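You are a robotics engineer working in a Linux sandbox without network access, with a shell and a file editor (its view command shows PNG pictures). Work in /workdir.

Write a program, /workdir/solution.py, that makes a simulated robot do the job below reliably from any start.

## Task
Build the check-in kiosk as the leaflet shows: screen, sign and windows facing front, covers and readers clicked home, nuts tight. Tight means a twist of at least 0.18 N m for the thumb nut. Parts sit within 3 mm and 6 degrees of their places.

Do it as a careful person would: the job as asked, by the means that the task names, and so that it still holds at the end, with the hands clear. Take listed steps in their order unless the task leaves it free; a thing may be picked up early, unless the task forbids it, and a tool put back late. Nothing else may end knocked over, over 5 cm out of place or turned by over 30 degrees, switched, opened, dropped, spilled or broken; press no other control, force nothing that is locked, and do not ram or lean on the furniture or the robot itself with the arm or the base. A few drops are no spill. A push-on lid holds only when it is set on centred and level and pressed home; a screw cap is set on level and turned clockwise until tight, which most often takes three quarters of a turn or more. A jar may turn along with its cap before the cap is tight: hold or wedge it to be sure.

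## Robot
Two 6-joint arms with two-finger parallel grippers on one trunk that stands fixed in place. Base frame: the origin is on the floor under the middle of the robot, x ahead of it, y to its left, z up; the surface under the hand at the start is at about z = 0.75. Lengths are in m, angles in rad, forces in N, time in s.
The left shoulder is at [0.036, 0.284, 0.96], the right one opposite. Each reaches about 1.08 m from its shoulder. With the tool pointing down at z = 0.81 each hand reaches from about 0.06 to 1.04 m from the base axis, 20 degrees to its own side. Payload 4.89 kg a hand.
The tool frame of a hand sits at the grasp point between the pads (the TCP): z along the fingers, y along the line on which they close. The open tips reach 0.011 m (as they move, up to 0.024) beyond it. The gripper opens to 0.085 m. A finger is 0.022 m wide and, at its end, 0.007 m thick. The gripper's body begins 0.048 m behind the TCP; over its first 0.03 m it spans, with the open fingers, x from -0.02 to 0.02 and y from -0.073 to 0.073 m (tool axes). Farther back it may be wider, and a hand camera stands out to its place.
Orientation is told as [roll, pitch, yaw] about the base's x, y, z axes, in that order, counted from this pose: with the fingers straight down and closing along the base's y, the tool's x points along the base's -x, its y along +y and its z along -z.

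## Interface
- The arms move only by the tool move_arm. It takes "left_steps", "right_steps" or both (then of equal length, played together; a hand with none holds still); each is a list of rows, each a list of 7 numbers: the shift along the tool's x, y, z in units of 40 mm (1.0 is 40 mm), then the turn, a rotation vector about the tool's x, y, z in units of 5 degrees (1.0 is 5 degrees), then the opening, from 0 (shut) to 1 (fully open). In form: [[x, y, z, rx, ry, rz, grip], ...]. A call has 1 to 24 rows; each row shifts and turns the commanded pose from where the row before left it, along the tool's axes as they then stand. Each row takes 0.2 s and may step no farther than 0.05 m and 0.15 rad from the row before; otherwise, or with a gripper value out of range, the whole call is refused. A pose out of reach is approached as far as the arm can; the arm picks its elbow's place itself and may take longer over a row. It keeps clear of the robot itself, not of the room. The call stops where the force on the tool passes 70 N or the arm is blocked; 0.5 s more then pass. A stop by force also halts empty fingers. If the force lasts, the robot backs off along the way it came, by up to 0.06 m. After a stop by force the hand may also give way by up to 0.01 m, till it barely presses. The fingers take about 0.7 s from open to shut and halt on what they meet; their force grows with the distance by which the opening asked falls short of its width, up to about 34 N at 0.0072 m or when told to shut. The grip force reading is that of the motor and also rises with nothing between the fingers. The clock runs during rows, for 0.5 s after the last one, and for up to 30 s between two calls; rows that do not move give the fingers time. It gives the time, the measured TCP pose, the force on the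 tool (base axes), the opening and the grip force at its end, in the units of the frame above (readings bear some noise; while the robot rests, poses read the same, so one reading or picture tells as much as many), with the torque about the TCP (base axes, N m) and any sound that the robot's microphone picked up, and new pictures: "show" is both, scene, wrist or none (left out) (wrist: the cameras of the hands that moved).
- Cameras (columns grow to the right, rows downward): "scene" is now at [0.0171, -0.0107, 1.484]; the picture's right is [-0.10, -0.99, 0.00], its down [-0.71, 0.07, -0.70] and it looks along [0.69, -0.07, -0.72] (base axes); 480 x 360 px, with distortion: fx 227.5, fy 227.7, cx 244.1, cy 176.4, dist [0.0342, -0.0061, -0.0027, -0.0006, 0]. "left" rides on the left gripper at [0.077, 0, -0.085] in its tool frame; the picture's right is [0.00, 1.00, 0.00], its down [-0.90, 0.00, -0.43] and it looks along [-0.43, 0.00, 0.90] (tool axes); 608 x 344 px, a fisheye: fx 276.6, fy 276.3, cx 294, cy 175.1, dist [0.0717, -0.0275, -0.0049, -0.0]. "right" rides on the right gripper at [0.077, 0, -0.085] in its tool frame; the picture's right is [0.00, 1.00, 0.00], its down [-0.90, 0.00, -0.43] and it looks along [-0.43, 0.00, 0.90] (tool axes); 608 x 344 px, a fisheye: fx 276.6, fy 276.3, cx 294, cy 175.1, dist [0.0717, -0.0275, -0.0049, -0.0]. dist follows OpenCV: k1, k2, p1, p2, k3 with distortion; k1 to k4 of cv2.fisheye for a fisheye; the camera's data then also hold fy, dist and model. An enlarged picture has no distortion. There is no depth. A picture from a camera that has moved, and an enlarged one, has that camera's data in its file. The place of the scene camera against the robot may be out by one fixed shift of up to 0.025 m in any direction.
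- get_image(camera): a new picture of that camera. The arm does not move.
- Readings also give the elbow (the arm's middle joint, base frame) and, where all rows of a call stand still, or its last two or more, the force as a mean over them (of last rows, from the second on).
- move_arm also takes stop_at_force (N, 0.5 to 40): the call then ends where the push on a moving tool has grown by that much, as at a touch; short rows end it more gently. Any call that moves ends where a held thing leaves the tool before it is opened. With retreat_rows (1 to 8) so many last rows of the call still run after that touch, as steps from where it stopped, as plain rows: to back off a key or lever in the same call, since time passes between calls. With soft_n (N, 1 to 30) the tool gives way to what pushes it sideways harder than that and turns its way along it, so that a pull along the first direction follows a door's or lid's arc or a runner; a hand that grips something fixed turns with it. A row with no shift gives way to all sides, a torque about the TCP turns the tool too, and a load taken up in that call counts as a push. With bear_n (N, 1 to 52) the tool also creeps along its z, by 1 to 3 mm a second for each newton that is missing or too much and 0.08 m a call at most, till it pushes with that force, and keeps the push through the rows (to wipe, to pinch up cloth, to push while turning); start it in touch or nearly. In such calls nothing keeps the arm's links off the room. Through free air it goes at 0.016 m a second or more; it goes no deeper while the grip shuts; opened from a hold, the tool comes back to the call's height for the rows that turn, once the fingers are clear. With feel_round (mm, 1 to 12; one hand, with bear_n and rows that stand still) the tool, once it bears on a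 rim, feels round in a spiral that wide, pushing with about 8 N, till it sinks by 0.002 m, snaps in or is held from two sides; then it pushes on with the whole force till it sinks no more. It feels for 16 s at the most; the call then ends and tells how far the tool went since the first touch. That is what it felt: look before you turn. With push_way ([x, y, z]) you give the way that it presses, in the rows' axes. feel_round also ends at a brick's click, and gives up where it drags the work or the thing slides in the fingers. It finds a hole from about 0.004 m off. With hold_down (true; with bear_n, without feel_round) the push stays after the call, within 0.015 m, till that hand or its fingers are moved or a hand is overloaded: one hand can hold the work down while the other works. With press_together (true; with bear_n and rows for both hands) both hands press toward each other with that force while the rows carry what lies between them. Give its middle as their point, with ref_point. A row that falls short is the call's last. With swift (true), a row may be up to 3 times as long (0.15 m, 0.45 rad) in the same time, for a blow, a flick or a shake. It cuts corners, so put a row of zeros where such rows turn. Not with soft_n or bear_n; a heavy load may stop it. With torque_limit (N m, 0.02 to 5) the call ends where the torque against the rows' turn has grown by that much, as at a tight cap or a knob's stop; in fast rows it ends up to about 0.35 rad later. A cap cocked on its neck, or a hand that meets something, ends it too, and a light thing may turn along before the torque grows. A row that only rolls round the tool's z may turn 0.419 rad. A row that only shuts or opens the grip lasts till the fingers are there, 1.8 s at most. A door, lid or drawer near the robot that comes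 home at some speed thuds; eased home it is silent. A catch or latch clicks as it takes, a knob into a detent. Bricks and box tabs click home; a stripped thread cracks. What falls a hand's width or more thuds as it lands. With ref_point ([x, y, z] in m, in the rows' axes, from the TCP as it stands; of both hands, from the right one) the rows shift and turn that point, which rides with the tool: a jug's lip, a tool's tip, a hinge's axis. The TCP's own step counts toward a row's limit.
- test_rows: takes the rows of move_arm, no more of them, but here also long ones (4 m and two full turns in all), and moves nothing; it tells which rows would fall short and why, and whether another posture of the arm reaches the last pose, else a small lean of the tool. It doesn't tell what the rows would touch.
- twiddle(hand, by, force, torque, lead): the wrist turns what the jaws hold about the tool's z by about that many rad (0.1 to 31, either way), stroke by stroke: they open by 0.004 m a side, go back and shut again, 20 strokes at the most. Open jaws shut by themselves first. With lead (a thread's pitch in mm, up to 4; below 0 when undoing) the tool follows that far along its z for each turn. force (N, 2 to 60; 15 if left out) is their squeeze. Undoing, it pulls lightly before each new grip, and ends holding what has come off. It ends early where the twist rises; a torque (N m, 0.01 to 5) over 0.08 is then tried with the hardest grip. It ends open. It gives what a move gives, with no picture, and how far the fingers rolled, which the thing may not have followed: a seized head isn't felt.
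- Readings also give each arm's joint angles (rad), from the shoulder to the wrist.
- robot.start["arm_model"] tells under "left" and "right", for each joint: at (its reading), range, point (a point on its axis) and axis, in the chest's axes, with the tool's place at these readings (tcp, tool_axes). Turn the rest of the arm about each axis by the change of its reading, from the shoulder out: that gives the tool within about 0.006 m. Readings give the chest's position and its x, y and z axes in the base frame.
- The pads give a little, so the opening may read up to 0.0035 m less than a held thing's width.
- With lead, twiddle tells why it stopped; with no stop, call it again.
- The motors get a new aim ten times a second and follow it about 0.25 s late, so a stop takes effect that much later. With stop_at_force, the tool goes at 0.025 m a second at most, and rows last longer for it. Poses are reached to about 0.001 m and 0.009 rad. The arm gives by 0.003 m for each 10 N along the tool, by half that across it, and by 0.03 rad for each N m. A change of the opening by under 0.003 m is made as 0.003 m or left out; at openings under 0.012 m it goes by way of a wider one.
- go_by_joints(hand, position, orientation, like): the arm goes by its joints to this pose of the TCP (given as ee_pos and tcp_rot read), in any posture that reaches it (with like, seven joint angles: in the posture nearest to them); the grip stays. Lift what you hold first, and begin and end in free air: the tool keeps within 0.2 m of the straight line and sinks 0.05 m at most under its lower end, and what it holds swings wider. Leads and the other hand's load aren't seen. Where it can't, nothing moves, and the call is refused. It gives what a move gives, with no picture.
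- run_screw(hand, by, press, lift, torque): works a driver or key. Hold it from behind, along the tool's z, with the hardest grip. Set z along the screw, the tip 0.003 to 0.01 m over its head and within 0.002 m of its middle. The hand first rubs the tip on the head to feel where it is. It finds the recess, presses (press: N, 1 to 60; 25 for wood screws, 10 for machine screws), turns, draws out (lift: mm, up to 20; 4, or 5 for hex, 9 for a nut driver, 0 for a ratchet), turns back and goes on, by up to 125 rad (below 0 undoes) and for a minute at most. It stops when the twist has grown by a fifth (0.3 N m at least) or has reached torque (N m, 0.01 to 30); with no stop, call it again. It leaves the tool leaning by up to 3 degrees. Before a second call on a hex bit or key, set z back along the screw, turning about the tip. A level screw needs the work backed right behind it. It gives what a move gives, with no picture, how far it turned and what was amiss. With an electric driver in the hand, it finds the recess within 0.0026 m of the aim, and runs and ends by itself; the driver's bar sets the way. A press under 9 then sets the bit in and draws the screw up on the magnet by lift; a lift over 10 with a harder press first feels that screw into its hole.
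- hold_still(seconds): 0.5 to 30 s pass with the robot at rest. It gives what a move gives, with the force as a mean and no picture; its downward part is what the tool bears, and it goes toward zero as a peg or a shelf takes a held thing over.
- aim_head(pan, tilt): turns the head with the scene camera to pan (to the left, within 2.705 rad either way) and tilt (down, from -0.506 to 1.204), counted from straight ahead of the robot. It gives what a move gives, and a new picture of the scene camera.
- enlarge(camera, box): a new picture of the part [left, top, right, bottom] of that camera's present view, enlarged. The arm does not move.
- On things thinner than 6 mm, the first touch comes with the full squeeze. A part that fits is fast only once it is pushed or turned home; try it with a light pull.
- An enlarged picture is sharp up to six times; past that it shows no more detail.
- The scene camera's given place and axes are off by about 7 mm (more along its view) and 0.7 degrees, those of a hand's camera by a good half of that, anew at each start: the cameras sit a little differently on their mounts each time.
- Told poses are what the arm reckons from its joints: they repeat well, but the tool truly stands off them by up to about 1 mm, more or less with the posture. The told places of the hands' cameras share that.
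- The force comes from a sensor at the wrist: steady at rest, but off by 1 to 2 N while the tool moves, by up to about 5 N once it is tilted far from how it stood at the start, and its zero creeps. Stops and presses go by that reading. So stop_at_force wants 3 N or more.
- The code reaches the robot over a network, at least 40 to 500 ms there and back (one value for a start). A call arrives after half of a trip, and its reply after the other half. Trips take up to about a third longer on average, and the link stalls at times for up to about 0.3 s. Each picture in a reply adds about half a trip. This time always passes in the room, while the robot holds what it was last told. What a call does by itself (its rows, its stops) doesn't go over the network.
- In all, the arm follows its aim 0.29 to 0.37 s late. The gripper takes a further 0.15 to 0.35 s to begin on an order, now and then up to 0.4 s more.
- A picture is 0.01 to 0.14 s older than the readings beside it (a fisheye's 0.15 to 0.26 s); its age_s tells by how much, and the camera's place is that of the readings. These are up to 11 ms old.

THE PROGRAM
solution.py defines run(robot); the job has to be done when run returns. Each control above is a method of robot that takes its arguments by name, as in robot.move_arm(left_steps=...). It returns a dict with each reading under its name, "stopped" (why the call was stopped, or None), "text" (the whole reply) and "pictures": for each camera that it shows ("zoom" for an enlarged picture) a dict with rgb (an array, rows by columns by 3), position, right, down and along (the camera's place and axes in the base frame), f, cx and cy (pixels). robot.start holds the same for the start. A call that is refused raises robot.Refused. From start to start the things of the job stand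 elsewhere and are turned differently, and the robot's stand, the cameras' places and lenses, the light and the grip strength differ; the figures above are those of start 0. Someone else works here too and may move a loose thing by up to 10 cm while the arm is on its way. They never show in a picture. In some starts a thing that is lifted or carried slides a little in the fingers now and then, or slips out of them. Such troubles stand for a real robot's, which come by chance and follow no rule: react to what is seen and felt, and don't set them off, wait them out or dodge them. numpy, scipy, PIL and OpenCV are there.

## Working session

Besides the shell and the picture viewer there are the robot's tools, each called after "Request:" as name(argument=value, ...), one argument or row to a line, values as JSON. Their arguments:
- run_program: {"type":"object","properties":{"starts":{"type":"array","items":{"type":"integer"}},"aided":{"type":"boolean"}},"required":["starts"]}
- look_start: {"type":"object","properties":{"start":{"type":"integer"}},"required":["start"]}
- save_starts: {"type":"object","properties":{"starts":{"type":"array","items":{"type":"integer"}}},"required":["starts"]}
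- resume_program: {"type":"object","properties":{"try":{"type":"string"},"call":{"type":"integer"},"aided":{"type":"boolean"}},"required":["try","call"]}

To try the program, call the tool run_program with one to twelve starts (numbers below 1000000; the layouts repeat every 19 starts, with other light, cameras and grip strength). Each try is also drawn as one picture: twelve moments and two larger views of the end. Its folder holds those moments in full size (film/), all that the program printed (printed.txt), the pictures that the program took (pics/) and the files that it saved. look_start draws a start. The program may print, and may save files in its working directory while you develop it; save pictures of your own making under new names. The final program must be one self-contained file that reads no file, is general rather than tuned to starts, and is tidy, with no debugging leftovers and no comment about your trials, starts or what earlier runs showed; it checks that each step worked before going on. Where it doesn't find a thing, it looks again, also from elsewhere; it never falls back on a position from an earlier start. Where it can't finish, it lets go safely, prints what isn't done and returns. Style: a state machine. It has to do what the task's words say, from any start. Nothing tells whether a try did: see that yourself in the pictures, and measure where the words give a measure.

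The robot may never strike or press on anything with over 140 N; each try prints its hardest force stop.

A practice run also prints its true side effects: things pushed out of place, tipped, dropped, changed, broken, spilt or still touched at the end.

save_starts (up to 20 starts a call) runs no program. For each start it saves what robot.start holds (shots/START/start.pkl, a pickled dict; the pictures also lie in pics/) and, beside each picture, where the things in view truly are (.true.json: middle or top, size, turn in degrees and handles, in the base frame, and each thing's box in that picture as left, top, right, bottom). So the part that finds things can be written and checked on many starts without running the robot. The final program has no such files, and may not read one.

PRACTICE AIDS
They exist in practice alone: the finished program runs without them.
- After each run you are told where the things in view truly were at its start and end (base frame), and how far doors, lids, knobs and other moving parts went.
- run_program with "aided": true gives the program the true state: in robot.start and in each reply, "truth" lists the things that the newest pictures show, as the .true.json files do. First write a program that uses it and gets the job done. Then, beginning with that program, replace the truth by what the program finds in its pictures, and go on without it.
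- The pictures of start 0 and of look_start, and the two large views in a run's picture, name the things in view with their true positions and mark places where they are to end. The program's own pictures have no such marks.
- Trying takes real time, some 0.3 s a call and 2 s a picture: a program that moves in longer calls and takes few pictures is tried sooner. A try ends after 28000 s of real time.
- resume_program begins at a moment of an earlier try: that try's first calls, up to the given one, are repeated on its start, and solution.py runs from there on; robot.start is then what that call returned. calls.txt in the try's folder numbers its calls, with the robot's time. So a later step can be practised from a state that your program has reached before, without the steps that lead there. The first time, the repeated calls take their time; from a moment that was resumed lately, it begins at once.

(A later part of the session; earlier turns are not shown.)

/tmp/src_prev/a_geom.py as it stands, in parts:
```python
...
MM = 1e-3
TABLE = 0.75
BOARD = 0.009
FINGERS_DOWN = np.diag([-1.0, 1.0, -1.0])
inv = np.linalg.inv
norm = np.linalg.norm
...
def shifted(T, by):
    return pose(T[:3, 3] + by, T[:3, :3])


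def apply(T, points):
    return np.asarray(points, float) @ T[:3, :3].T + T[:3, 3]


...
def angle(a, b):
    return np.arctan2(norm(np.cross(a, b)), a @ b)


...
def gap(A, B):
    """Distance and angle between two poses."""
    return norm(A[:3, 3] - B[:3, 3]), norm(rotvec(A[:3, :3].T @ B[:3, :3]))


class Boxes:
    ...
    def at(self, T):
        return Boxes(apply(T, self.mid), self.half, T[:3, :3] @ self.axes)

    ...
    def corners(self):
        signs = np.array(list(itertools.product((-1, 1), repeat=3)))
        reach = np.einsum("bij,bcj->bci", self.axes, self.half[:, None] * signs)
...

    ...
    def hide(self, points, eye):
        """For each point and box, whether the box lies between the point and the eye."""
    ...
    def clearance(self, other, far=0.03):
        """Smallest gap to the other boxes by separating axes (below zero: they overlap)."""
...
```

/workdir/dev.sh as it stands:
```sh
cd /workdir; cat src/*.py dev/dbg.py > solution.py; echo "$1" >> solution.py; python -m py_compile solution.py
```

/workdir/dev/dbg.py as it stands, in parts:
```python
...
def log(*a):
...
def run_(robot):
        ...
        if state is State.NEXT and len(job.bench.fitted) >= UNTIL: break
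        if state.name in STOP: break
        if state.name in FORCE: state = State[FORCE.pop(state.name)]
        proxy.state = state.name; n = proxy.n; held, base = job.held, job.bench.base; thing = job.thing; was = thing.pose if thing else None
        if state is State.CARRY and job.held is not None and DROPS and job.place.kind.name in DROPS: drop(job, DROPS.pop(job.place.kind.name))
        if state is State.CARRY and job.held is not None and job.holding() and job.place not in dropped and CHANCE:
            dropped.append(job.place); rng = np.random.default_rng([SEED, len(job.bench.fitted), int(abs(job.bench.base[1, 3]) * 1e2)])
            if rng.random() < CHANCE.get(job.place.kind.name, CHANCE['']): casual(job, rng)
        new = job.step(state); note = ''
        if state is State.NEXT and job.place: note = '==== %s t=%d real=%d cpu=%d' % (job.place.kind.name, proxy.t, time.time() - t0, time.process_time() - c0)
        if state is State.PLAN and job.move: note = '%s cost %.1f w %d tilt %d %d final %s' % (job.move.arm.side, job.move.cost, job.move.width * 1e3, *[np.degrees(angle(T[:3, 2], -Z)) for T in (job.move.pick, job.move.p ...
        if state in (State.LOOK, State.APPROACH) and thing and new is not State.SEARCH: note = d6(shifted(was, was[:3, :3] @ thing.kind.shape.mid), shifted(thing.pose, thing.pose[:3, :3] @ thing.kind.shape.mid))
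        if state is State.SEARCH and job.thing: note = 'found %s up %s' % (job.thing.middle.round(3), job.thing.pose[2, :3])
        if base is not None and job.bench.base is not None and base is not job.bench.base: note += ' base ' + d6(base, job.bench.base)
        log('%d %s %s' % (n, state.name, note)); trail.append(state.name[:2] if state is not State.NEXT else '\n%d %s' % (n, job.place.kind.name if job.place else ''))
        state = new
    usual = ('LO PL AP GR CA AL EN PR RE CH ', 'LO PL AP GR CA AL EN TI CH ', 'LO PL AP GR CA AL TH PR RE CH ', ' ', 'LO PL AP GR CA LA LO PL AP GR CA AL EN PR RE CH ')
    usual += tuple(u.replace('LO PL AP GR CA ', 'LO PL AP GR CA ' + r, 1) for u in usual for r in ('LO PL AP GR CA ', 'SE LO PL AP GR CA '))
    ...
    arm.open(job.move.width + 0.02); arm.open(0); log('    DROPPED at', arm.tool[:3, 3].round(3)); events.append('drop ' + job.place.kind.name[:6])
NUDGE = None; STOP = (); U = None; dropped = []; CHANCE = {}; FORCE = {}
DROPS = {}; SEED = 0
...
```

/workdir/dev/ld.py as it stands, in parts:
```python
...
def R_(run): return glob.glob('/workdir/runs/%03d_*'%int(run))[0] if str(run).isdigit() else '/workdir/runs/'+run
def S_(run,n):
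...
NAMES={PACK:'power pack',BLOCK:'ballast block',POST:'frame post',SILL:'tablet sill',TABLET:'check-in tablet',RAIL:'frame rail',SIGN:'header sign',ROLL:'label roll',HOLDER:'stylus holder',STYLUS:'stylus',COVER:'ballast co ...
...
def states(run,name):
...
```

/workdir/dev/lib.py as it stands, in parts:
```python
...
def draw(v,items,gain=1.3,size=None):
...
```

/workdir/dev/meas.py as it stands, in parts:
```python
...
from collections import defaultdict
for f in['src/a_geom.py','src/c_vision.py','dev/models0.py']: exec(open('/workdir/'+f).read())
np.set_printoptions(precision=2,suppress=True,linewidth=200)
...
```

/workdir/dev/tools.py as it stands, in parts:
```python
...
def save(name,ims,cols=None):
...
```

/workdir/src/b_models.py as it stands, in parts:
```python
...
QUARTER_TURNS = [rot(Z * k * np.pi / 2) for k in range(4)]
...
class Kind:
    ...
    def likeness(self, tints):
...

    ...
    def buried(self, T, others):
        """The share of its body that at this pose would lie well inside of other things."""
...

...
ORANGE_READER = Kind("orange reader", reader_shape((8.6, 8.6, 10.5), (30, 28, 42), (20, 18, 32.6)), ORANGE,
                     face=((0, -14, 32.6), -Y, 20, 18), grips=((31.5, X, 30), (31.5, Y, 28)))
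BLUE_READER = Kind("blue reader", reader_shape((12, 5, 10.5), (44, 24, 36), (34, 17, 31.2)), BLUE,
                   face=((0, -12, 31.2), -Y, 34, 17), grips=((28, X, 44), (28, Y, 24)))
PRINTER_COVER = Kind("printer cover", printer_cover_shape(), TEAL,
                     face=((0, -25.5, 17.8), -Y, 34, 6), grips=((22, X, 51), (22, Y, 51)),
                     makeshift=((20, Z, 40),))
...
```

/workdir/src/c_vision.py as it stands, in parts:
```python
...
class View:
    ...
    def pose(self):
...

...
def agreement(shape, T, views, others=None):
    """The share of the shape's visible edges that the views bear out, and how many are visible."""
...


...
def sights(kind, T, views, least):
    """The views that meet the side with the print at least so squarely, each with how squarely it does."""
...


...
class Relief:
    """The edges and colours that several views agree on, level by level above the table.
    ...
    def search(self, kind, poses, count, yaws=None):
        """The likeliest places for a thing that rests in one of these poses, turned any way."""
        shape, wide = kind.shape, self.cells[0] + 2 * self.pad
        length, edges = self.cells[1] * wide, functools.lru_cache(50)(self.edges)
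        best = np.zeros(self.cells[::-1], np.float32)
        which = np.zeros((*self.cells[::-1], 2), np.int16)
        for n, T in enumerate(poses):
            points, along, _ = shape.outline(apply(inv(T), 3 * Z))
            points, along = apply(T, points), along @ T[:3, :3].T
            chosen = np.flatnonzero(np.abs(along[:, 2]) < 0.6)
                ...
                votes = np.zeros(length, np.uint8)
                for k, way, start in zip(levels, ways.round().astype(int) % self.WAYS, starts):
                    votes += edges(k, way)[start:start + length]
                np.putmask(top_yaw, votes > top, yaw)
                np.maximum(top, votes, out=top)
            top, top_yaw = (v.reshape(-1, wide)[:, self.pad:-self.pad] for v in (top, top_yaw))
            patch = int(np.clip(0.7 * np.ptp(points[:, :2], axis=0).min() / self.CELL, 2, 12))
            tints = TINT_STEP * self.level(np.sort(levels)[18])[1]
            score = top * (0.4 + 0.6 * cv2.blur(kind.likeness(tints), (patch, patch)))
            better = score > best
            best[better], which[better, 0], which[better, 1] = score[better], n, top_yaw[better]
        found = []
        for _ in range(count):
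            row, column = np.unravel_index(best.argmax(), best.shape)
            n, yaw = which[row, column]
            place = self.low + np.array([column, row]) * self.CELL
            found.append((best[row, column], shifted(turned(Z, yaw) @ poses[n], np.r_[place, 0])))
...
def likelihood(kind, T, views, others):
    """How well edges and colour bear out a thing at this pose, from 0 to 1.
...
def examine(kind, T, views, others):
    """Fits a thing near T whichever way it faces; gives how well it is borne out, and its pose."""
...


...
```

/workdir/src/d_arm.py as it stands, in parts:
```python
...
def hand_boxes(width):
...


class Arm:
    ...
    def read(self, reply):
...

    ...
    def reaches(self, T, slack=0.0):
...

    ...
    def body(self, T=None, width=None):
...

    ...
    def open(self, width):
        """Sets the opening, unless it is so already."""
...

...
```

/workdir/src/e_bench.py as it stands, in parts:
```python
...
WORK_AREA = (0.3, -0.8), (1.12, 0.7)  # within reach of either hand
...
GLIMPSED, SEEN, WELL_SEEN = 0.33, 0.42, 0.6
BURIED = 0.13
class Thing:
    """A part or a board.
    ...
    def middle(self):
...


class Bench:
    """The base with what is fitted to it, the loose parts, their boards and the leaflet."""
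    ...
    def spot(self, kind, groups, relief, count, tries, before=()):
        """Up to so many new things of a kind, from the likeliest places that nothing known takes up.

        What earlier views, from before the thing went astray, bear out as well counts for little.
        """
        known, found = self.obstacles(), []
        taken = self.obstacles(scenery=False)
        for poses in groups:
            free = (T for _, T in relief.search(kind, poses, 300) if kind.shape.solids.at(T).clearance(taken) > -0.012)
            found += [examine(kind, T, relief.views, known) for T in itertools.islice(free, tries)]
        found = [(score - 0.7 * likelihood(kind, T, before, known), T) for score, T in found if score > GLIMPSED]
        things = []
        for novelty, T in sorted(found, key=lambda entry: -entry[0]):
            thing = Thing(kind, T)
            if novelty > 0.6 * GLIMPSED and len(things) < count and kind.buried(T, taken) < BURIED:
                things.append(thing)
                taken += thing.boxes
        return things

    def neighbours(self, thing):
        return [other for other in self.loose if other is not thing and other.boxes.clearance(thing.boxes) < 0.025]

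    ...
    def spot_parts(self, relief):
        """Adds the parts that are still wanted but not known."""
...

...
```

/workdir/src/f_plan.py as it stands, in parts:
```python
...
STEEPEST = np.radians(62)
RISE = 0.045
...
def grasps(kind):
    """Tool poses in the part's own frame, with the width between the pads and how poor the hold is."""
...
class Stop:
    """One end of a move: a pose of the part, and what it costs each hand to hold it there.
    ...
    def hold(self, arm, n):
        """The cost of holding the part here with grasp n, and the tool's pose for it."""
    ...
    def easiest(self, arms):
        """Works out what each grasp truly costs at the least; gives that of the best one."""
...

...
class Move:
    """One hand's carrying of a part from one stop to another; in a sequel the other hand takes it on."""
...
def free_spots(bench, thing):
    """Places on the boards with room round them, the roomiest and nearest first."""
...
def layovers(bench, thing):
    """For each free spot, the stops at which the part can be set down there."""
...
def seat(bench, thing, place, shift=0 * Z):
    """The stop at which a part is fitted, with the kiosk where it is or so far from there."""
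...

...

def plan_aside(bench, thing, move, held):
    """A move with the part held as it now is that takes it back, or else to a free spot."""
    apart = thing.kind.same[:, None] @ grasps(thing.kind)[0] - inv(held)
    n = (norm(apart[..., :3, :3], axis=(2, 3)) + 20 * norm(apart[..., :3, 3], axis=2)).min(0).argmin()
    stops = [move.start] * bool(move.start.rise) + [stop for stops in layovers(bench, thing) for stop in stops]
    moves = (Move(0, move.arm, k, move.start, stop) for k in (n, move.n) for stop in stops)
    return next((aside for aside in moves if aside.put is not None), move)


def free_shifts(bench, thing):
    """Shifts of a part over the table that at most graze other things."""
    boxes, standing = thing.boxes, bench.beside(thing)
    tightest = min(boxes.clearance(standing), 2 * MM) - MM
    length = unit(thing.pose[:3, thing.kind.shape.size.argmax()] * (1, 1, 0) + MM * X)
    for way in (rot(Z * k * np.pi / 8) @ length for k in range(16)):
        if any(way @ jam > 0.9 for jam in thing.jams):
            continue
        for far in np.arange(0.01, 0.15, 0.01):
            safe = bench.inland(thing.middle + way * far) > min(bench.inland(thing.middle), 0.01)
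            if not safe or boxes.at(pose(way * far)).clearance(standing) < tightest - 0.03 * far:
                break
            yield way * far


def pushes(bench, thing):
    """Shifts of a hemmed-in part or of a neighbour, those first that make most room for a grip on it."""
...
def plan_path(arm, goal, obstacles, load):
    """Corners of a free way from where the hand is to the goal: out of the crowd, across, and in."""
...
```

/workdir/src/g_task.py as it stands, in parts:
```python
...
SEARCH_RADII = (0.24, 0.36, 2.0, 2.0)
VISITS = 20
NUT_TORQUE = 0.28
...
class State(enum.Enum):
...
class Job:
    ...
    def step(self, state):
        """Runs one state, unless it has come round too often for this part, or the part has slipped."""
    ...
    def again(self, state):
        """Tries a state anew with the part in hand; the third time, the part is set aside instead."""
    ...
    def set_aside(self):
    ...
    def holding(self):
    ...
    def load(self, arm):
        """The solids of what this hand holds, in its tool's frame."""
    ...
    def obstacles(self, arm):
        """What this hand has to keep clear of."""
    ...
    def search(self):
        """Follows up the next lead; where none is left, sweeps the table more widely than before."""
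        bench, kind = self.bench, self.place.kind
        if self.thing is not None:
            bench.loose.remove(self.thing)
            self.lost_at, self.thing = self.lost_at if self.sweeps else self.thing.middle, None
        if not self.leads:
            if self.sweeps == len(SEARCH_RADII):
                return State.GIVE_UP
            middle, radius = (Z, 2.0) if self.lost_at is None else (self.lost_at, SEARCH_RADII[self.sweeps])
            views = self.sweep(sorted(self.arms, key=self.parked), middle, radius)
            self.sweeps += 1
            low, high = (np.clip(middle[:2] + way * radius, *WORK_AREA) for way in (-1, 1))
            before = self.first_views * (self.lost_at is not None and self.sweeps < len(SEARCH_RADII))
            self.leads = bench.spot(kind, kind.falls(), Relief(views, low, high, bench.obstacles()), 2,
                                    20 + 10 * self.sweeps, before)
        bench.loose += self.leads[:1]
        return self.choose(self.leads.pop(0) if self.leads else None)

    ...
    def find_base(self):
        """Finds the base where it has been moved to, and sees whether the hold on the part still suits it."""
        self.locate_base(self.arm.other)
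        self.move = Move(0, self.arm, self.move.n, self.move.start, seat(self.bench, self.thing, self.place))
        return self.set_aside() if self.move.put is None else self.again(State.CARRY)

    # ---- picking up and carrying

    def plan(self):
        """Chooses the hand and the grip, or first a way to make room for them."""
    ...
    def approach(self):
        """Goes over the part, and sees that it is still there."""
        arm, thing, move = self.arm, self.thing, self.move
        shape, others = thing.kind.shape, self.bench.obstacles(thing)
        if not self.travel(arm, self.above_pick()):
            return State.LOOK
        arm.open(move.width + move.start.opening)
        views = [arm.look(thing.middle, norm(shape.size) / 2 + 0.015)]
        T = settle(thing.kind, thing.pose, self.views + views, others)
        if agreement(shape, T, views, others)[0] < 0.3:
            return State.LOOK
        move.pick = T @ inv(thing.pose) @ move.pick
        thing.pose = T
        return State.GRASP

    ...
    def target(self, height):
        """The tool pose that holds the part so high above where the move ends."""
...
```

```bash
cd /workdir && python - <<'E'
p='src/g_task.py';s=open(p).read()
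old='''        self.move = Move(0, self.arm, self.move.n, self.move.start, seat(self.bench, self.thing, self.place))
        return self.set_aside() if self.move.put is None else self.again(State.CARRY)
'''
new='''        move = Move(0, self.arm, self.move.n, self.move.start, seat(self.bench, self.thing, self.place))
        if move.put is None:
            return self.set_aside()
        self.move = move
        return self.again(State.CARRY)
'''
assert old in s;open(p,'w').write(s.replace(old,new))
E
./dev.sh ''; cat > dev/t23.py <<'E'
import pickle,glob,numpy as np,sys
np.set_printoptions(precision=3,suppress=True)
for f in sorted(glob.glob('/tmp/cand/*.pkl')):
    if len(sys.argv)>1 and sys.argv[1] not in f: continue
    name,sweeps,true,out=pickle.load(open(f,'rb'));print(f[10:-4],name,sweeps,true)
    for o in sorted(out,key=lambda o:-o['score'])[:int(sys.argv[2]) if len(sys.argv)>2 else 7]+[o for o in out if o['off']<.012][:0]:
        print('   %s votes %d score %.2f before %.2f n %d/%d bur %.2f drop %s %s %s'%('TRUE' if o['off']<.012 else '    ',o['votes'],o['score'],o['before'],o['n'],o['nv'],o['buried'],np.round(np.array(o['drop'])*1e3,1),'LEAF'*o['leaf'],o['m']))
E
python dev/t23.py start79 9; OMP_NUM_THREADS=1 python - <<'E'
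exec(open('/workdir/dev/ld.py').read())
job,st=S_('054_start80',771);t=time.time()
m=plan_aside(job.bench,job.thing,job.move,job.held);print(time.time()-t,m.n,job.move.n,m.end.pose,m.put)
job.move,job.final=m,False;print(gap(job.target(0),m.put),job.arm.body(job.target(0)).clearance(job.obstacles(job.arm)))
E
```

```text
054_start79_418 rail 0 [0.717 0.191 0.783]
   TRUE votes 197 score 0.81 before 0.09 n 2654/10 bur 0.00 drop [-6.5 -7.1 -7.4]  [0.716 0.191 0.783]
   TRUE votes 155 score 0.59 before 0.10 n 1826/10 bur 0.00 drop [ -9.9 -10.1 -10.4]  [0.715 0.193 0.78 ]
        votes 175 score 0.51 before 0.08 n 2651/10 bur 0.00 drop [-6.5 -7.2 -7.4]  [0.729 0.206 0.787]
        votes 180 score 0.44 before 0.09 n 2614/10 bur 0.00 drop [-6.5 -7.1 -9.5]  [0.709 0.182 0.781]
        votes 124 score 0.42 before 0.08 n 1700/10 bur 0.00 drop [-2.2 -5.7 -9.7]  [0.681 0.152 0.771]
        votes 161 score 0.40 before 0.07 n 2643/10 bur 0.00 drop [-6.5 -7.2 -7.4]  [0.737 0.216 0.789]
        votes 95 score 0.40 before 0.10 n 1880/10 bur 0.00 drop [ -2.6  -6.5 -10.4]  [0.707 0.198 0.787]
        votes 107 score 0.39 before 0.09 n 2584/10 bur 0.00 drop [ -4.  -8. -12.]  [0.7   0.171 0.778]
        votes 155 score 0.39 before 0.08 n 2606/10 bur 0.01 drop [-6.4 -7.2 -7.4]  [0.748 0.229 0.792]
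054_start79_496 thumb nut 0 [ 0.61  -0.274  0.766]
        votes 122 score 0.51 before 0.17 n 109/2 bur 0.08 drop [-7. -7. -7.]  [ 0.789 -0.016  0.795]
        votes 125 score 0.48 before 0.17 n 110/2 bur 0.08 drop [-7. -7. -7.]  [ 0.78  -0.064  0.795]
        votes 121 score 0.48 before 0.18 n 111/2 bur 0.08 drop [-7.1 -7.1 -7.1]  [ 0.784 -0.045  0.795]
        votes 91 score 0.48 before 0.32 n 254/4 bur 0.19 drop [-10.5 -14.5 -18.5]  [ 0.88  -0.364  0.753]
        votes 120 score 0.46 before 0.13 n 116/2 bur 0.04 drop [-3.8 -3.8 -3.7]  [0.791 0.017 0.794]
        votes 123 score 0.45 before 0.10 n 119/2 bur 0.08 drop [-4.3 -4.2 -4.2]  [0.788 0.001 0.795]
        votes 126 score 0.43 before 0.22 n 173/3 bur 0.00 drop [-4.8 -4.8 -4.8]  [ 0.773 -0.094  0.796]
        votes 112 score 0.39 before 0.17 n 200/3 bur 0.00 drop [ 4.1  0.1 -1.8]  [ 0.767 -0.11   0.819]
        votes 88 score 0.38 before 0.03 n 81/2 bur 0.40 drop [-10.5 -14.5 -18.5]  [ 0.764 -0.044  0.769]
054_start79_517 thumb nut 1 [ 0.61  -0.274  0.766]
        votes 120 score 0.64 before 0.46 n 80/2 bur 0.53 drop [-12.1  -8.2  -7.6]  [ 0.592 -0.351  0.767]
        votes 133 score 0.62 before 0.47 n 86/2 bur 0.52 drop [-12.   -8.   -7.5]  [ 0.592 -0.351  0.767]
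   TRUE votes 129 score 0.48 before 0.36 n 429/6 bur 0.00 drop [ 0.5 -3.5 -6.4]  [ 0.61  -0.272  0.767]
   TRUE votes 168 score 0.47 before 0.40 n 422/6 bur 0.00 drop [-0.4 -4.4 -6.7]  [ 0.61  -0.272  0.767]
        votes 115 score 0.43 before 0.12 n 122/3 bur 0.00 drop [2.7 2.7 2.4]  [0.79 0.04 0.79]
   TRUE votes 115 score 0.43 before 0.34 n 457/6 bur 0.00 drop [ -3.7  -7.7 -11.7]  [ 0.608 -0.272  0.769]
        votes 116 score 0.39 before 0.18 n 134/3 bur 0.00 drop [2.8 1.8 1.3]  [0.786 0.001 0.817]
        votes 121 score 0.39 before 0.18 n 135/4 bur 0.00 drop [3.2 2.5 2.1]  [ 0.782 -0.019  0.818]
        votes 121 score 0.37 before 0.22 n 178/5 bur 0.00 drop [-2.1 -2.1 -2.1]  [ 0.778 -0.052  0.806]
054_start79_584 thumb nut 2 [ 0.61  -0.274  0.766]
        votes 103 score 0.51 before 0.51 n 474/8 bur 0.66 drop [-10.7  -7.8  -7.5]  [ 0.593 -0.352  0.768]
   TRUE votes 169 score 0.50 before 0.50 n 653/9 bur 0.00 drop [-0.4 -4.4 -6.7]  [ 0.611 -0.275  0.767]
   TRUE votes 136 score 0.47 before 0.48 n 650/9 bur 0.00 drop [ 1.  -3.  -6.3]  [ 0.61  -0.274  0.768]
        votes 110 score 0.46 before 0.35 n 68/1 bur 0.00 drop [30.  28.7 24.7]  [ 1.079 -0.46   0.797]
        votes 100 score 0.44 before 0.43 n 497/8 bur 0.52 drop [-10.6 -10.7  -6.9]  [ 0.59  -0.353  0.769]
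        votes 64 score 0.42 before 0.35 n 35/4 bur 0.00 drop [ 2.2 -1.8 -5.8] LEAF [1.055 0.094 0.761]
        votes 124 score 0.38 before 0.16 n 308/8 bur 0.00 drop [-2.5 -2.5 -2.5]  [ 0.77  -0.092  0.795]
        votes 65 score 0.37 before 0.38 n 598/11 bur 0.50 drop [-10.3  -8.2  -8.4]  [ 0.658 -0.114  0.768]
        votes 122 score 0.37 before 0.14 n 280/8 bur 0.00 drop [0.8 0.6 0.4]  [ 0.77  -0.077  0.795]
054_start79_681 thumb nut 3 [ 0.61  -0.274  0.766]
        votes 95 score 0.49 before 0.49 n 568/10 bur 0.74 drop [-10.8  -9.   -7.5]  [ 0.592 -0.353  0.768]
        votes 123 score 0.48 before 0.14 n 127/5 bur 0.00 drop [7.  3.1 2.3]  [ 0.773 -0.048  0.821]
        votes 96 score 0.47 before 0.46 n 573/10 bur 0.61 drop [-10.   -9.5  -6.7]  [ 0.592 -0.352  0.769]
        votes 121 score 0.44 before 0.13 n 126/5 bur 0.00 drop [2.3 1.  1. ]  [0.783 0.003 0.816]
   TRUE votes 130 score 0.44 before 0.47 n 808/11 bur 0.00 drop [ 0.3 -3.7 -6.7]  [ 0.611 -0.274  0.767]
   TRUE votes 166 score 0.44 before 0.47 n 854/12 bur 0.00 drop [ 0.5 -3.5 -6.2]  [ 0.611 -0.274  0.767]
        votes 119 score 0.43 before 0.16 n 133/7 bur 0.00 drop [1.1 1.1 1.2]  [ 0.782 -0.011  0.805]
        votes 121 score 0.39 before 0.15 n 143/8 bur 0.00 drop [ 0.3 -0.1 -0.5]  [ 0.781 -0.026  0.803]
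        votes 118 score 0.37 before 0.14 n 127/5 bur 0.00 drop [-1.5 -1.5 -1.5]  [0.79  0.017 0.804]
2.6581528186798096 4290 4290 [[-0.033 -0.999 -0.001  0.79 ]
 [ 0.999 -0.033 -0.001 -0.021]
 [ 0.001 -0.001  1.     0.765]
 [ 0.     0.     0.     1.   ]] [[ 0.991  0.033 -0.13   0.792]
 [ 0.033 -0.999 -0.004 -0.021]
 [-0.13  -0.001 -0.992  0.81 ]
 [ 0.     0.     0.     1.   ]]
(np.float64(0.012124796362702377), np.float64(0.7526413570032824)) -0.04269640764961641
```

```bash
cd /workdir && OMP_NUM_THREADS=1 python - <<'E'
exec(open('/workdir/dev/ld.py').read())
job,st=S_('054_start80',771);th=job.thing;k=th.kind;held=job.held
apart=k.same[:,None]@grasps(k)[0]-inv(held);d=(norm(apart[...,:3,:3],axis=(2,3))+20*norm(apart[...,:3,3],axis=2)).min(0);n=d.argmin()
print(inv(held),grasps(k)[0][n],d[n],grasps(k)[0][job.move.n],job.move.start.rise,free_spots(job.bench,th))
for stops in layovers(job.bench,th): print([(s.pose[2,:3].round().tolist(),float(s.tilt_cost[0,n].round(1)),float(np.round(s.hold(job.move.arm,n)[0],1))) for s in stops[::4]])
E
```

```text
[[ 0.003 -1.     0.003  0.   ]
 [-0.813 -0.004 -0.582  0.003]
 [ 0.582 -0.    -0.813  0.034]
 [ 0.     0.     0.     1.   ]] [[ 0.    -1.     0.     0.   ]
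 [-0.793  0.    -0.609  0.006]
 [ 0.609  0.    -0.793  0.035]
 [ 0.     0.     0.     1.   ]] 0.09915526030039448 [[ 0.    -1.     0.     0.   ]
 [-0.991  0.     0.131 -0.002]
 [-0.131  0.    -0.991  0.045]
 [ 0.     0.     0.     1.   ]] 0 [(np.float64(0.5997415356598902), np.float64(-0.2523332432637055), 0), (np.float64(0.5997823276268837), np.float64(-0.31233322522081886), 0), (np.float64(0.634405025640554), np.float64(0.2363756177666172), 0), (np.float64(0.6343814163640698), np.float64(0.29637561311824057), 0)]
[([0.0, 1.0, 0.0], inf, inf), ([0.0, 1.0, 0.0], inf, inf), ([-1.0, 0.0, 0.0], inf, inf), ([-1.0, 0.0, 0.0], inf, inf), ([1.0, 0.0, 0.0], inf, inf), ([1.0, 0.0, 0.0], inf, inf), ([0.0, -1.0, 0.0], inf, inf), ([0.0, -1.0, 0.0], inf, inf), ([0.0, 0.0, -1.0], inf, inf), ([0.0, 0.0, -1.0], inf, inf)]
[([0.0, 1.0, 0.0], inf, inf), ([0.0, 1.0, 0.0], inf, inf), ([-1.0, 0.0, 0.0], inf, inf), ([-1.0, 0.0, 0.0], inf, inf), ([1.0, 0.0, 0.0], inf, inf), ([1.0, 0.0, 0.0], inf, inf), ([0.0, -1.0, 0.0], inf, inf), ([0.0, -1.0, 0.0], inf, inf), ([0.0, 0.0, -1.0], inf, inf), ([0.0, 0.0, -1.0], inf, inf)]
[([0.0, 1.0, 0.0], inf, inf), ([0.0, 1.0, 0.0], inf, inf), ([-1.0, 0.0, 0.0], inf, inf), ([-1.0, 0.0, 0.0], inf, inf), ([1.0, 0.0, 0.0], inf, inf), ([1.0, 0.0, 0.0], inf, inf), ([0.0, -1.0, 0.0], inf, inf), ([0.0, -1.0, 0.0], inf, inf), ([0.0, 0.0, -1.0], inf, inf), ([0.0, 0.0, -1.0], inf, inf)]
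[([0.0, 1.0, 0.0], inf, inf), ([0.0, 1.0, 0.0], inf, inf), ([-1.0, 0.0, 0.0], inf, inf), ([-1.0, 0.0, 0.0], inf, inf), ([1.0, 0.0, 0.0], inf, inf), ([1.0, 0.0, 0.0], inf, inf), ([0.0, -1.0, 0.0], inf, inf), ([0.0, -1.0, 0.0], inf, inf), ([0.0, 0.0, -1.0], inf, inf), ([0.0, 0.0, -1.0], inf, inf)]
```

```bash
cd /workdir && python - <<'E'
p='src/f_plan.py';s=open(p).read()
old=s[s.index("def plan_aside"):s.index("def free_shifts")]
new='''def plan_aside(bench, thing, move, held):
    """A move that takes the part, held as it now is, back or to a free spot: on one of its sides, if it can be."""
    arm, kind, others = move.arm, thing.kind, bench.obstacles(thing)
    depth = (hand_boxes(move.width) + kind.shape.solids.at(held)).corners()[:, 2].max()
    tools = []
    for stops in [[move.start] * bool(move.start.rise), *layovers(bench, thing)]:
        tools += sorted((T for stop in stops for T in stop.pose @ kind.same @ inv(held)), key=lambda T: T[2, 2])
    tools += [pose(spot + Z * (TABLE + BOARD + depth + 2 * MM), turn @ FINGERS_DOWN)
              for spot in free_spots(bench, thing) for turn in QUARTER_TURNS]
    for tool in tools:
        if (angle(tool[:3, 2], -Z) <= STEEPEST and arm.reaches(tool) and arm.reaches(shifted(tool, RISE * Z))
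                and abs(tool[2, 1]) < 0.72 and arm.body(tool, move.width + 0.012).clearance(others) > 0):
            stop = Stop(kind, tool @ held, others, max(move.start.rise, RISE))
            stop.known[arm, move.n] = 0, tool
            return Move(0, arm, move.n, move.start, stop)
    return move


'''
open(p,'w').write(s.replace(old,new))
E
./dev.sh ''; OMP_NUM_THREADS=1 python - <<'E'
exec(open('/workdir/dev/ld.py').read())
for run,n in [('054_start80',771)]+[('054_start78',a) for a,b in states('054_start78','ALIGN')]:
    job,st=S_(run,n+(n!=771)*0);t=time.time()
    if job.held is None: continue
    was=job.move;m=plan_aside(job.bench,job.thing,job.move,job.held)
    job.move,job.final=m,False;print(job.thing.kind.name,'%.1fs'%(time.time()-t),m is was,'back' if gap(m.end.pose,was.start.pose)[0]<.2 and norm(apply(m.end.pose,job.thing.kind.shape.mid)-apply(was.start.pose,job.thing.kind.shape.mid))<1e-3 else m.end.pose[:3,3],np.round(gap(job.target(0),m.put),3),np.round(gap(was.pick,m.put),3),'%.1f'%(1e3*job.arm.body(job.target(0)).clearance(job.obstacles(job.arm))),plan_path(job.arm,job.target(m.end.rise),job.obstacles(job.arm),job.load(job.arm)) is not None)
E
tail -n +10 /tmp/t20.txt
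```

```text
blue reader 3.4s False [ 0.617 -0.252  0.762] [0. 0.] [0.204 3.034] 11.1 True
power pack 1.0s False back [0. 0.] [0.001 0.005] 19.3 True
ballast block 0.9s False back [0. 0.] [0.    3.141] 19.5 True
ballast block 0.1s False back [0. 0.] [0.001 3.14 ] 19.6 True
ballast cover 2.1s False back [0. 0.] [0.001 0.008] 5.2 True
post 9.0s False back [0. 0.] [0.001 0.005] 30.0 True
post 0.1s False back [0. 0.] [0.001 0.006] 3.1 True
sill 1.5s False back [0. 0.] [0.016 3.139] 3.0 True
tablet 3.9s False back [0. 0.] [0.001 0.003] 30.0 True
rail 6.3s False back [0. 0.] [0.    0.007] 2.4 True
thumb nut 2.7s False back [0. 0.] [0.001 2.819] 4.4 True
thumb nut 0.5s False back [0. 0.] [0.001 1.686] 4.3 True
sign 3.9s False back [0. 0.] [0.001 0.004] 9.2 True
stylus holder 1.0s False back [0. 0.] [0.005 3.135] 6.4 True
label roll 0.5s False back [0. 0.] [0.004 2.625] 4.0 True
orange reader 3.4s False back [0. 0.] [0.001 0.012] 17.0 True
blue reader 0.2s False back [0. 0.] [0.001 0.01 ] 10.5 True
printer cover 3.7s False back [0. 0.] [0.    0.002] 13.0 True
stylus 1.8s False back [0. 0.] [0.001 0.238] 28.1 True
054_start76 632 thumb nut 3 28 2 38s
054_start75 255 post 0 24 2 72s
```

```bash
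cd /workdir && OMP_NUM_THREADS=1 timeout 575 python dev/t20.py 050_start68 050_start66 050_start64 050_start62 050_start60 050_start58 053_start74 053_start73 > /tmp/t20b.txt 2>&1; cat /tmp/t20b.txt; tail -n +12 /tmp/t20.txt
```

```text
050_start66 395 rail 0 24 4 90s
050_start66 648 orange reader 0 14 11 138s
050_start64 586 stylus holder 0 11 1 13s
050_start64 644 label roll 0 5 4 12s
050_start64 770 blue reader 0 9 0 96s
050_start64 816 blue reader 1 9 0 122s
054_start75 796 stylus 0 6 2 21s
054_start77 236 post 0 11 1 132s
054_start77 598 label roll 0 6 2 13s
054_start77 740 printer cover 0 7 5 107s
054_start77 810 stylus 0 9 1 20s
054_start78 287 post 0 23 3 118s
054_start78 429 rail 0 25 3 91s
054_start80 177 ballast block 0 5 2 26s
054_start80 409 rail 0 32 3 66s
```

```bash
cd /workdir && cat > dev/t24.py <<'E'
import pickle,glob,numpy as np,sys
np.set_printoptions(precision=2,suppress=True,linewidth=200)
rules={'old':lambda o,w:o['score']-.7*o['before']*w,
 'v.5':lambda o,w:o['score']+.5*o['votes']/252-.7*o['before']*w,
 'v1':lambda o,w:o['score']+o['votes']/252-.7*o['before']*w,
 'v1b.3':lambda o,w:o['score']+o['votes']/252-.3*o['before']*w,
 'v1b0':lambda o,w:o['score']+o['votes']/252,
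 'mul':lambda o,w:(o['score']-.4*o['before']*w)*o['votes']/252*2}
print(list(rules))
for f in sorted(glob.glob('/tmp/cand/*.pkl')):
    name,sweeps,true,out=pickle.load(open(f,'rb'));w=sweeps<3
    out=[o for o in out if o['score']>.33 and o['buried']<.13]
    tr=[o for o in out if o['off']<.015];fa=[o for o in out if o['off']>(.04 if name not in('rail','sill','post','stylus') else .09) and not o['leaf']]
    s=''
    for r in rules.values():
        a=max([r(o,w) for o in tr],default=np.nan);b=max([r(o,w) for o in fa],default=np.nan);s+=' | %.2f %.2f%s'%(a,b,'!' if b>a else ' ')
    t=max(tr,key=lambda o:o['score']+o['votes']/252,default=None)
    print('%-16s %-8s %d'%(f[10:-4].replace('start',''),name[:8],sweeps),s,t and '| %d %.2f %.2f %s'%(t['votes'],t['score'],t['before'],np.array(t['drop'])*1e3))
E
python dev/t24.py
```

```text
['old', 'v.5', 'v1', 'v1b.3', 'v1b0', 'mul']
050_64_586       stylus h 0  | 0.77 nan  | 1.21 nan  | 1.66 nan  | 1.67 nan  | 1.67 nan  | 1.38 nan  | 224 0.78 0.01 [-0.1 -4.1 -8.1]
050_64_644       label ro 0  | 0.69 nan  | 1.11 nan  | 1.54 nan  | 1.54 nan  | 1.54 nan  | 1.17 nan  | 215 0.69 0.01 [ 0.36 -3.64 -7.64]
050_64_770       blue rea 0  | nan 0.66  | nan 1.06  | nan 1.46  | nan 1.47  | nan 1.47  | nan 1.06  None
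050_64_816       blue rea 1  | nan 0.70  | nan 1.07  | nan 1.45  | nan 1.45  | nan 1.45  | nan 1.05  None
050_66_395       rail     0  | 0.65 nan  | 1.06 nan  | 1.47 nan  | 1.50 nan  | 1.52 nan  | 1.10 nan  | 207 0.69 0.06 [ 0.27 -3.73 -7.73]
050_66_648       orange r 0  | 0.62 nan  | 0.91 nan  | 1.21 nan  | 1.22 nan  | 1.23 nan  | 0.75 nan  | 150 0.63 0.03 [ 1.55 -2.45 -6.45]
054_75_255       post     0  | 0.39 0.43! | 0.59 0.64! | 0.80 0.85! | 0.82 0.90! | 0.84 0.97! | 0.33 0.40! | 103 0.43 0.07 [ 0.03 -3.97 -7.97]
054_75_796       stylus   0  | 0.79 nan  | 1.24 nan  | 1.70 nan  | 1.71 nan  | 1.72 nan  | 1.46 nan  | 231 0.81 0.03 [-1.99 -5.99 -9.99]
054_76_318       sill     0  | 0.75 0.41  | 1.17 0.66  | 1.59 0.92  | 1.60 0.96  | 1.61 0.99  | 1.27 0.45  | 211 0.77 0.03 [ 0.93 -3.07 -7.07]
054_76_485       thumb nu 0  | 0.57 0.24  | 0.79 0.45  | 1.00 0.67  | 1.02 0.74  | 1.03 0.80  | 0.50 0.25  | 107 0.61 0.05 [-1.5  -4.94 -8.94]
054_76_517       thumb nu 1  | 0.54 0.41  | 0.74 0.62  | 0.94 0.84  | 0.96 0.84  | 0.97 0.84  | 0.44 0.35  | 100 0.57 0.05 [-1.63 -5.63 -8.81]
054_76_552       thumb nu 2  | 0.58 0.19  | 0.80 0.36  | 1.03 0.57  | 1.05 0.69  | 1.07 0.78  | 0.54 0.20  | 113 0.62 0.05 [-1.8  -4.38 -8.38]
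054_76_632       thumb nu 3  | 0.58 0.39  | 0.79 0.57  | 1.00 0.80  | 1.00 0.80  | 1.00 0.80  | 0.49 0.31  | 106 0.58 0.04 [-1.58 -5.58 -8.82]
054_77_236       post     0  | 0.24 0.14  | 0.43 0.43  | 0.63 0.74! | 0.69 0.87! | 0.73 0.96! | 0.22 0.27! | 96 0.35 0.15 [-0.13 -4.13 -8.13]
054_77_598       label ro 0  | 0.65 0.23  | 1.05 0.37  | 1.45 0.51  | 1.48 0.57  | 1.50 0.62  | 1.08 0.16  | 203 0.70 0.07 [-0.23 -4.23 -8.23]
054_77_740       printer  0  | 0.80 nan  | 1.28 nan  | 1.76 nan  | 1.78 nan  | 1.79 nan  | 1.56 nan  | 242 0.82 0.03 [ 0.37 -3.63 -7.63]
054_77_810       stylus   0  | 0.86 nan  | 1.30 nan  | 1.74 nan  | 1.75 nan  | 1.76 nan  | 1.53 nan  | 220 0.89 0.04 [ 0.37 -3.63 -7.63]
054_78_287       post     0  | 0.69 0.31  | 1.07 0.53  | 1.45 0.75  | 1.49 0.84  | 1.52 0.94  | 1.09 0.33  | 190 0.76 0.10 [ 0.32 -3.64 -7.6 ]
054_78_429       rail     0  | 0.71 0.29  | 1.12 0.54  | 1.53 0.78  | 1.58 0.83  | 1.62 0.86  | 1.23 0.32  | 207 0.80 0.12 [-0.43 -4.43 -8.43]
054_79_418       rail     0  | 0.74 nan  | 1.13 nan  | 1.52 nan  | 1.56 nan  | 1.59 nan  | 1.20 nan  | 197 0.81 0.09 [-6.46 -7.13 -7.36]
054_79_496       thumb nu 0  | nan 0.38  | nan 0.63  | nan 0.87  | nan 0.94  | nan 0.99  | nan 0.43  None
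054_79_517       thumb nu 1  | 0.23 0.35! | 0.53 0.58! | 0.86 0.81  | 1.02 0.85  | 1.14 0.89  | 0.42 0.35  | 168 0.47 0.40 [-0.39 -4.39 -6.75]
054_79_584       thumb nu 2  | 0.15 0.27! | 0.49 0.51! | 0.82 0.76  | 1.02 0.82  | 1.17 0.89  | 0.41 0.31  | 169 0.50 0.50 [-0.44 -4.44 -6.74]
054_79_681       thumb nu 3  | 0.44 0.48! | 0.77 0.72  | 1.10 0.97  | 1.10 0.97  | 1.10 0.97  | 0.58 0.47  | 166 0.44 0.47 [ 0.54 -3.46 -6.17]
054_80_177       ballast  0  | 0.59 nan  | 1.00 nan  | 1.42 nan  | 1.44 nan  | 1.47 nan  | 1.01 nan  | 207 0.64 0.07 [-1.83 -5.83 -9.83]
054_80_409       rail     0  | 0.81 0.29  | 1.24 0.53  | 1.67 0.78  | 1.70 0.81  | 1.72 0.83  | 1.44 0.30  | 216 0.86 0.07 [ 0.48 -3.52 -7.52]
```

```bash
cd /workdir && pkill -f dev/t20.py; python - <<'E'
p='src/e_bench.py';s=open(p).read()
old=s[s.index("        known, found = self.obstacles(), []"):s.index("    def neighbours")]
new='''        known, taken, found = self.obstacles(), self.obstacles(scenery=False), []
        for poses in groups:
            free = (entry for entry in relief.search(kind, poses, 300)
                    if kind.shape.solids.at(entry[1]).clearance(taken) > -0.012)
            for votes, T in itertools.islice(free, tries):
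                score, T = examine(kind, T, relief.views, known)
                if score > GLIMPSED:
                    found.append((votes + score - 0.7 * likelihood(kind, T, before, known), Thing(kind, T)))
        things = []
        for merit, thing in sorted(found, key=lambda entry: -entry[0]):
            printed = self.leaflet.hide(thing.middle[None], thing.middle + Z).any()
            if merit > 0.55 and len(things) < count and not printed and kind.buried(thing.pose, taken) < BURIED:
                things.append(thing)
                taken += thing.boxes
        return things

'''
open(p,'w').write(s.replace(old,new))
p='src/c_vision.py';s=open(p).read()
s=s.replace('''        """The likeliest places for a thing that rests in one of these poses, turned any way."""''','''        """The likeliest places, each with its votes from 0 to 1, for a thing that rests so, turned any way."""''')
s=s.replace("score = top * (0.4 + 0.6 * cv2.blur(kind.likeness(tints), (patch, patch)))","score = top * (0.4 + 0.6 * cv2.blur(kind.likeness(tints), (patch, patch))) / (7 * len(chosen))")
open(p,'w').write(s)
p='src/g_task.py';s=open(p).read()
s=s.replace("VISITS = 20","VISITS = 30").replace("Relief(views, low, high, bench.obstacles()), 2,","Relief(views, low, high, bench.obstacles()), 3,")
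s=s.replace('''        if agreement(shape, T, views, others)[0] < 0.3:
            return State.LOOK
''','''        if agreement(shape, T, views, others)[0] < 0.3:
            return State.SEARCH if self.sweeps else State.LOOK
''')
open(p,'w').write(s)
E
./dev.sh ''; cat > dev/t25.py <<'E'
# the survey again, against the truth at the start
exec(open('/workdir/dev/ld.py').read())
TR=dict(NAMES);TR.update({PRINTER_COVER:'printer cover',BLUE_READER:'card reader',ORANGE_READER:'ticket scanner'})
for run in sys.argv[1:]:
    t0=time.time();n=[int(l.split()[0]) for l in open(R_(run)+'/log.txt') if ' NEXT ' in l][0]
    job,st=S_(run,n);V=job.first_views;b=Bench();b.base=job.bench.base;b.leaflet=job.bench.leaflet
    b.spot_parts(Relief(V,*WORK_AREA));truth=[t for v in V for t in v.truth or []];bad=[]
    for x in b.loose:
        ts=[norm(x.middle-t['centre']) for t in truth if t['name']==TR[x.kind]];old=min(norm(x.middle-o.middle) for o in job.bench.loose if o.kind is x.kind)
        if old>.004 or (ts and min(ts)>.008): bad.append('%s old %.0f true %.0f'%(x.kind.name,old*1e3,min(ts or [np.nan])*1e3))
    print(run,len(b.loose),len(job.bench.loose),bad,'%.0fs'%(time.time()-t0),flush=True)
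    del job,V,b
E
(OMP_NUM_THREADS=1 python dev/t25.py 054_start79 054_start75 054_start76 054_start77 054_start78 054_start80 053_start69 053_start70 053_start71 > /tmp/a.txt 2>&1 &); OMP_NUM_THREADS=1 timeout 575 python dev/t25.py 053_start72 053_start73 053_start74 050_start58 050_start60 050_start62 050_start64 050_start66 050_start68 > /tmp/b.txt 2>&1; cat /tmp/a.txt /tmp/b.txt
```

```text
054_start79 18 18 ['thumb nut old 79 true 1'] 158s
054_start75 18 18 [] 108s
054_start76 18 18 [] 170s
053_start72 18 18 [] 155s
053_start73 18 18 [] 144s
053_start74 18 18 [] 188s
```

```bash
cd /workdir && pkill -f dev/t25.py; cat /tmp/a.txt | tail -1; awk '/==== thumb nut/{f=1} f' runs/054_start76/log.txt | cut -c1-150 | head -24; cat > dev/t26.py <<'E'
exec(open('/workdir/dev/ld.py').read())
run=sys.argv[1];n=states(run,'PUSH')[0][0]
job,st=S_(run,n);b,th=job.bench,job.thing;arms=(job.arm,job.arm.other);kind=th.kind
print(n,st,inv(b.base)@th.pose,apply(inv(b.base),th.middle))
R=b.base[:3,:3].T
print([(R@s*1e3).round()[:2].tolist() for s in free_shifts(b,th)])
print([(R@s*1e3).round()[:2].tolist() for m,s in pushes(b,th)])
save('a',[draw(v,[(kind.shape,th.pose)],2.2,480) for v in job.views],3)
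E
OMP_NUM_THREADS=1 python dev/t26.py 054_start76
```

```text
054_start77 18 18 [] 179s
469 NEXT ==== thumb nut t=1058 real=1347 cpu=356
469 LOOK [-0.1 -0.1 -0.1] [-0.4  0.2 26.2]
474 PLAN right cost 0.8 w 27 tilt 0 0 final True
474 APPROACH [-0. -0. -0.] [ 0.  -0.  -3.9]
477 GRASP 
480 LIFT 
    #484 move  h=nan F=[-1.4  0.1 -0. ] M=[-0.01 -0.17  0.02] w=47.6  thud
    DROPPED at [ 0.768 -0.15   1.   ]
481 CARRY 
    488 MOVED thumb nut [0.765, -0.14, 0.771] from [0.556, -0.424, 0.766]
485 SEARCH found [ 0.766 -0.14   0.772] up [ 0.027 -0.002  1.   ]
504 LOOK [-1.  -0.1 -0.7] [ -0.2   1.5 -26.2]
509 PLAN 
509 PUSH 
509 SEARCH found [ 0.581 -0.071  0.773] up [-0.012 -0.95   0.313]
509 LOOK 
517 SEARCH found [ 0.765 -0.14   0.771] up [-0.014 -0.017  1.   ]
540 LOOK [-0.7  0.2  0.6] [ -1.1   0.8 -41.4]
546 PLAN 
546 PUSH 
546 SEARCH found [ 0.676 -0.143  0.817] up [-0.003  0.952  0.306]
546 LOOK 
552 SEARCH found [ 0.766 -0.14   0.772] up [-0.014  0.01   1.   ]
617 LOOK [-0.9  0.2 -0.5] [  0.6   0.8 -62.8]
509 State.PLAN [[-0.999 -0.051 -0.    -0.062]
 [ 0.051 -0.999  0.     0.016]
 [-0.     0.     1.     0.013]
 [ 0.     0.     0.     1.   ]] [-0.062  0.016  0.02 ]
[[-1.0, -10.0], [-1.0, -20.0], [-2.0, -30.0], [-2.0, -40.0], [-3.0, -50.0], [-3.0, -60.0], [-4.0, -70.0], [-4.0, -80.0], [-5.0, -90.0], [-5.0, -100.0], [-6.0, -110.0], [-6.0, -120.0], [-7.0, -130.0], [-7.0, -140.0], [3.0, -9.0], [7.0, -19.0], [10.0, -28.0], [13.0, -38.0], [17.0, -47.0], [20.0, -57.0], [7.0, -7.0], [13.0, -15.0], [20.0, -22.0], [27.0, -30.0], [34.0, -37.0], [40.0, -45.0], [47.0, -52.0], [54.0, -59.0], [9.0, -4.0], [18.0, -9.0], [27.0, -13.0], [36.0, -17.0], [45.0, -21.0], [54.0, -26.0], [63.0, -30.0], [72.0, -34.0], [81.0, -39.0], [90.0, -43.0], [99.0, -47.0], [108.0, -51.0], [117.0, -56.0], [126.0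, -60.0], [10.0, -1.0], [20.0, -1.0], [30.0, -2.0], [40.0, -2.0], [50.0, -3.0], [60.0, -3.0], [70.0, -4.0], [80.0, -4.0], [90.0, -5.0], [100.0, -5.0], [110.0, -6.0], [120.0, -6.0], [9.0, 3.0], [19.0, 7.0], [28.0, 10.0], [38.0, 13.0], [47.0, 17.0], [7.0, 7.0], [15.0, 13.0], [4.0, 9.0], [1.0, 10.0]]
[[-7.0, -140.0], [-7.0, -130.0], [-6.0, -120.0], [-6.0, -110.0], [34.0, -37.0], [-5.0, -100.0], [54.0, -59.0], [40.0, -45.0], [72.0, -34.0], [81.0, -39.0], [-5.0, -90.0], [90.0, -43.0], [99.0, -47.0]]
```

View /workdir/v/a.png

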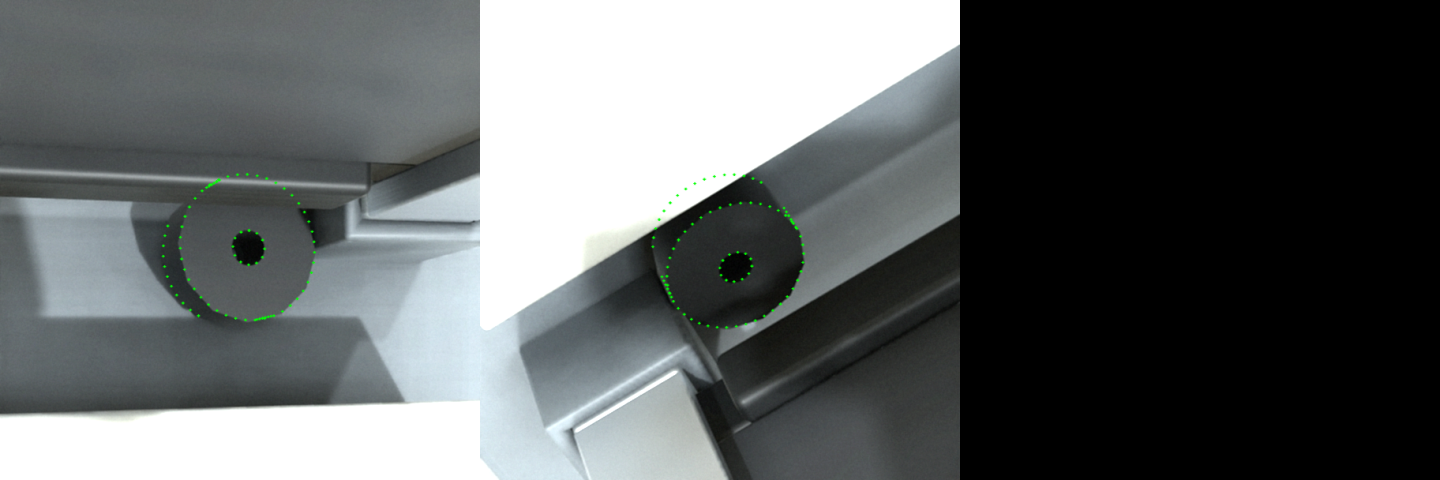

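```bash
cd /workdir && cat > dev/t27.py <<'E'
exec(open('/workdir/dev/ld.py').read())
job,st=S_('054_start76',509);b,th=job.bench,job.thing;arms=(job.arm,job.arm.other);kind=th.kind;others=b.obstacles(th)
for y in (31,26,20,14,0,-14,-20,-26,-32,-38):
    row=''
    for x in (-110,-90,-62,-50,-40,0,40):
        T=b.base@pose(np.array([x,y,14.2])*MM)
        if kind.shape.solids.at(T).clearance(others)<-MM: row+='   x  ';continue
        row+=' %5.1f'%Stop(kind,T,others).easiest(arms)
    print(y,row,flush=True)
E
NOVIEWS=1 OMP_NUM_THREADS=1 python dev/t27.py
```

```text
31    inf   inf   inf   inf   inf   inf   inf
26    x     x     inf   inf   inf   inf   inf
20    x     x     inf   inf   inf   inf   inf
14    x     x     inf   inf   inf   inf   inf
0    x     x     inf   inf   inf   inf   inf
-14    x     x     inf   inf   inf   inf   inf
-20    x     x     5.0   5.0   4.3   2.9   2.9
-26    x     x     2.3   2.3   2.3   2.2   2.2
Still running in the background as job /tmp/bash_jobs.1000/661805d1e1c7 (pid 18866).
```

```bash
cd /workdir && kill -- -$(cat /tmp/bash_jobs.1000/661805d1e1c7/pid); python - <<'E'
p='dev/dbg.py';s=open(p).read()
s=s.replace("        new = job.step(state); note = ''\n","""        if state is State.ALIGN and ASIDE and job.place not in asided and job.holding():
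            asided.append(job.place)
            if np.random.default_rng([SEED, 7, len(job.bench.fitted), int(abs(job.bench.base[1, 3]) * 1e2)]).random() < ASIDE: state = job.set_aside(); events.append('aside ' + job.place.kind.name[:6]); log('    ASIDE')
        new = job.step(state); note = ''
""").replace("NUDGE = None;","ASIDE = 0; asided = []; NUDGE = None;")
open(p,'w').write(s)
E
./dev.sh "CHANCE={'':0.15,'tablet':0};ASIDE=0.12;SEED=22"
pgrep -fa "dev/t" ; free -m | head -2
```

```text
               total        used        free      shared  buff/cache   available
Mem:            3984         417        3479          13         355        3567
```

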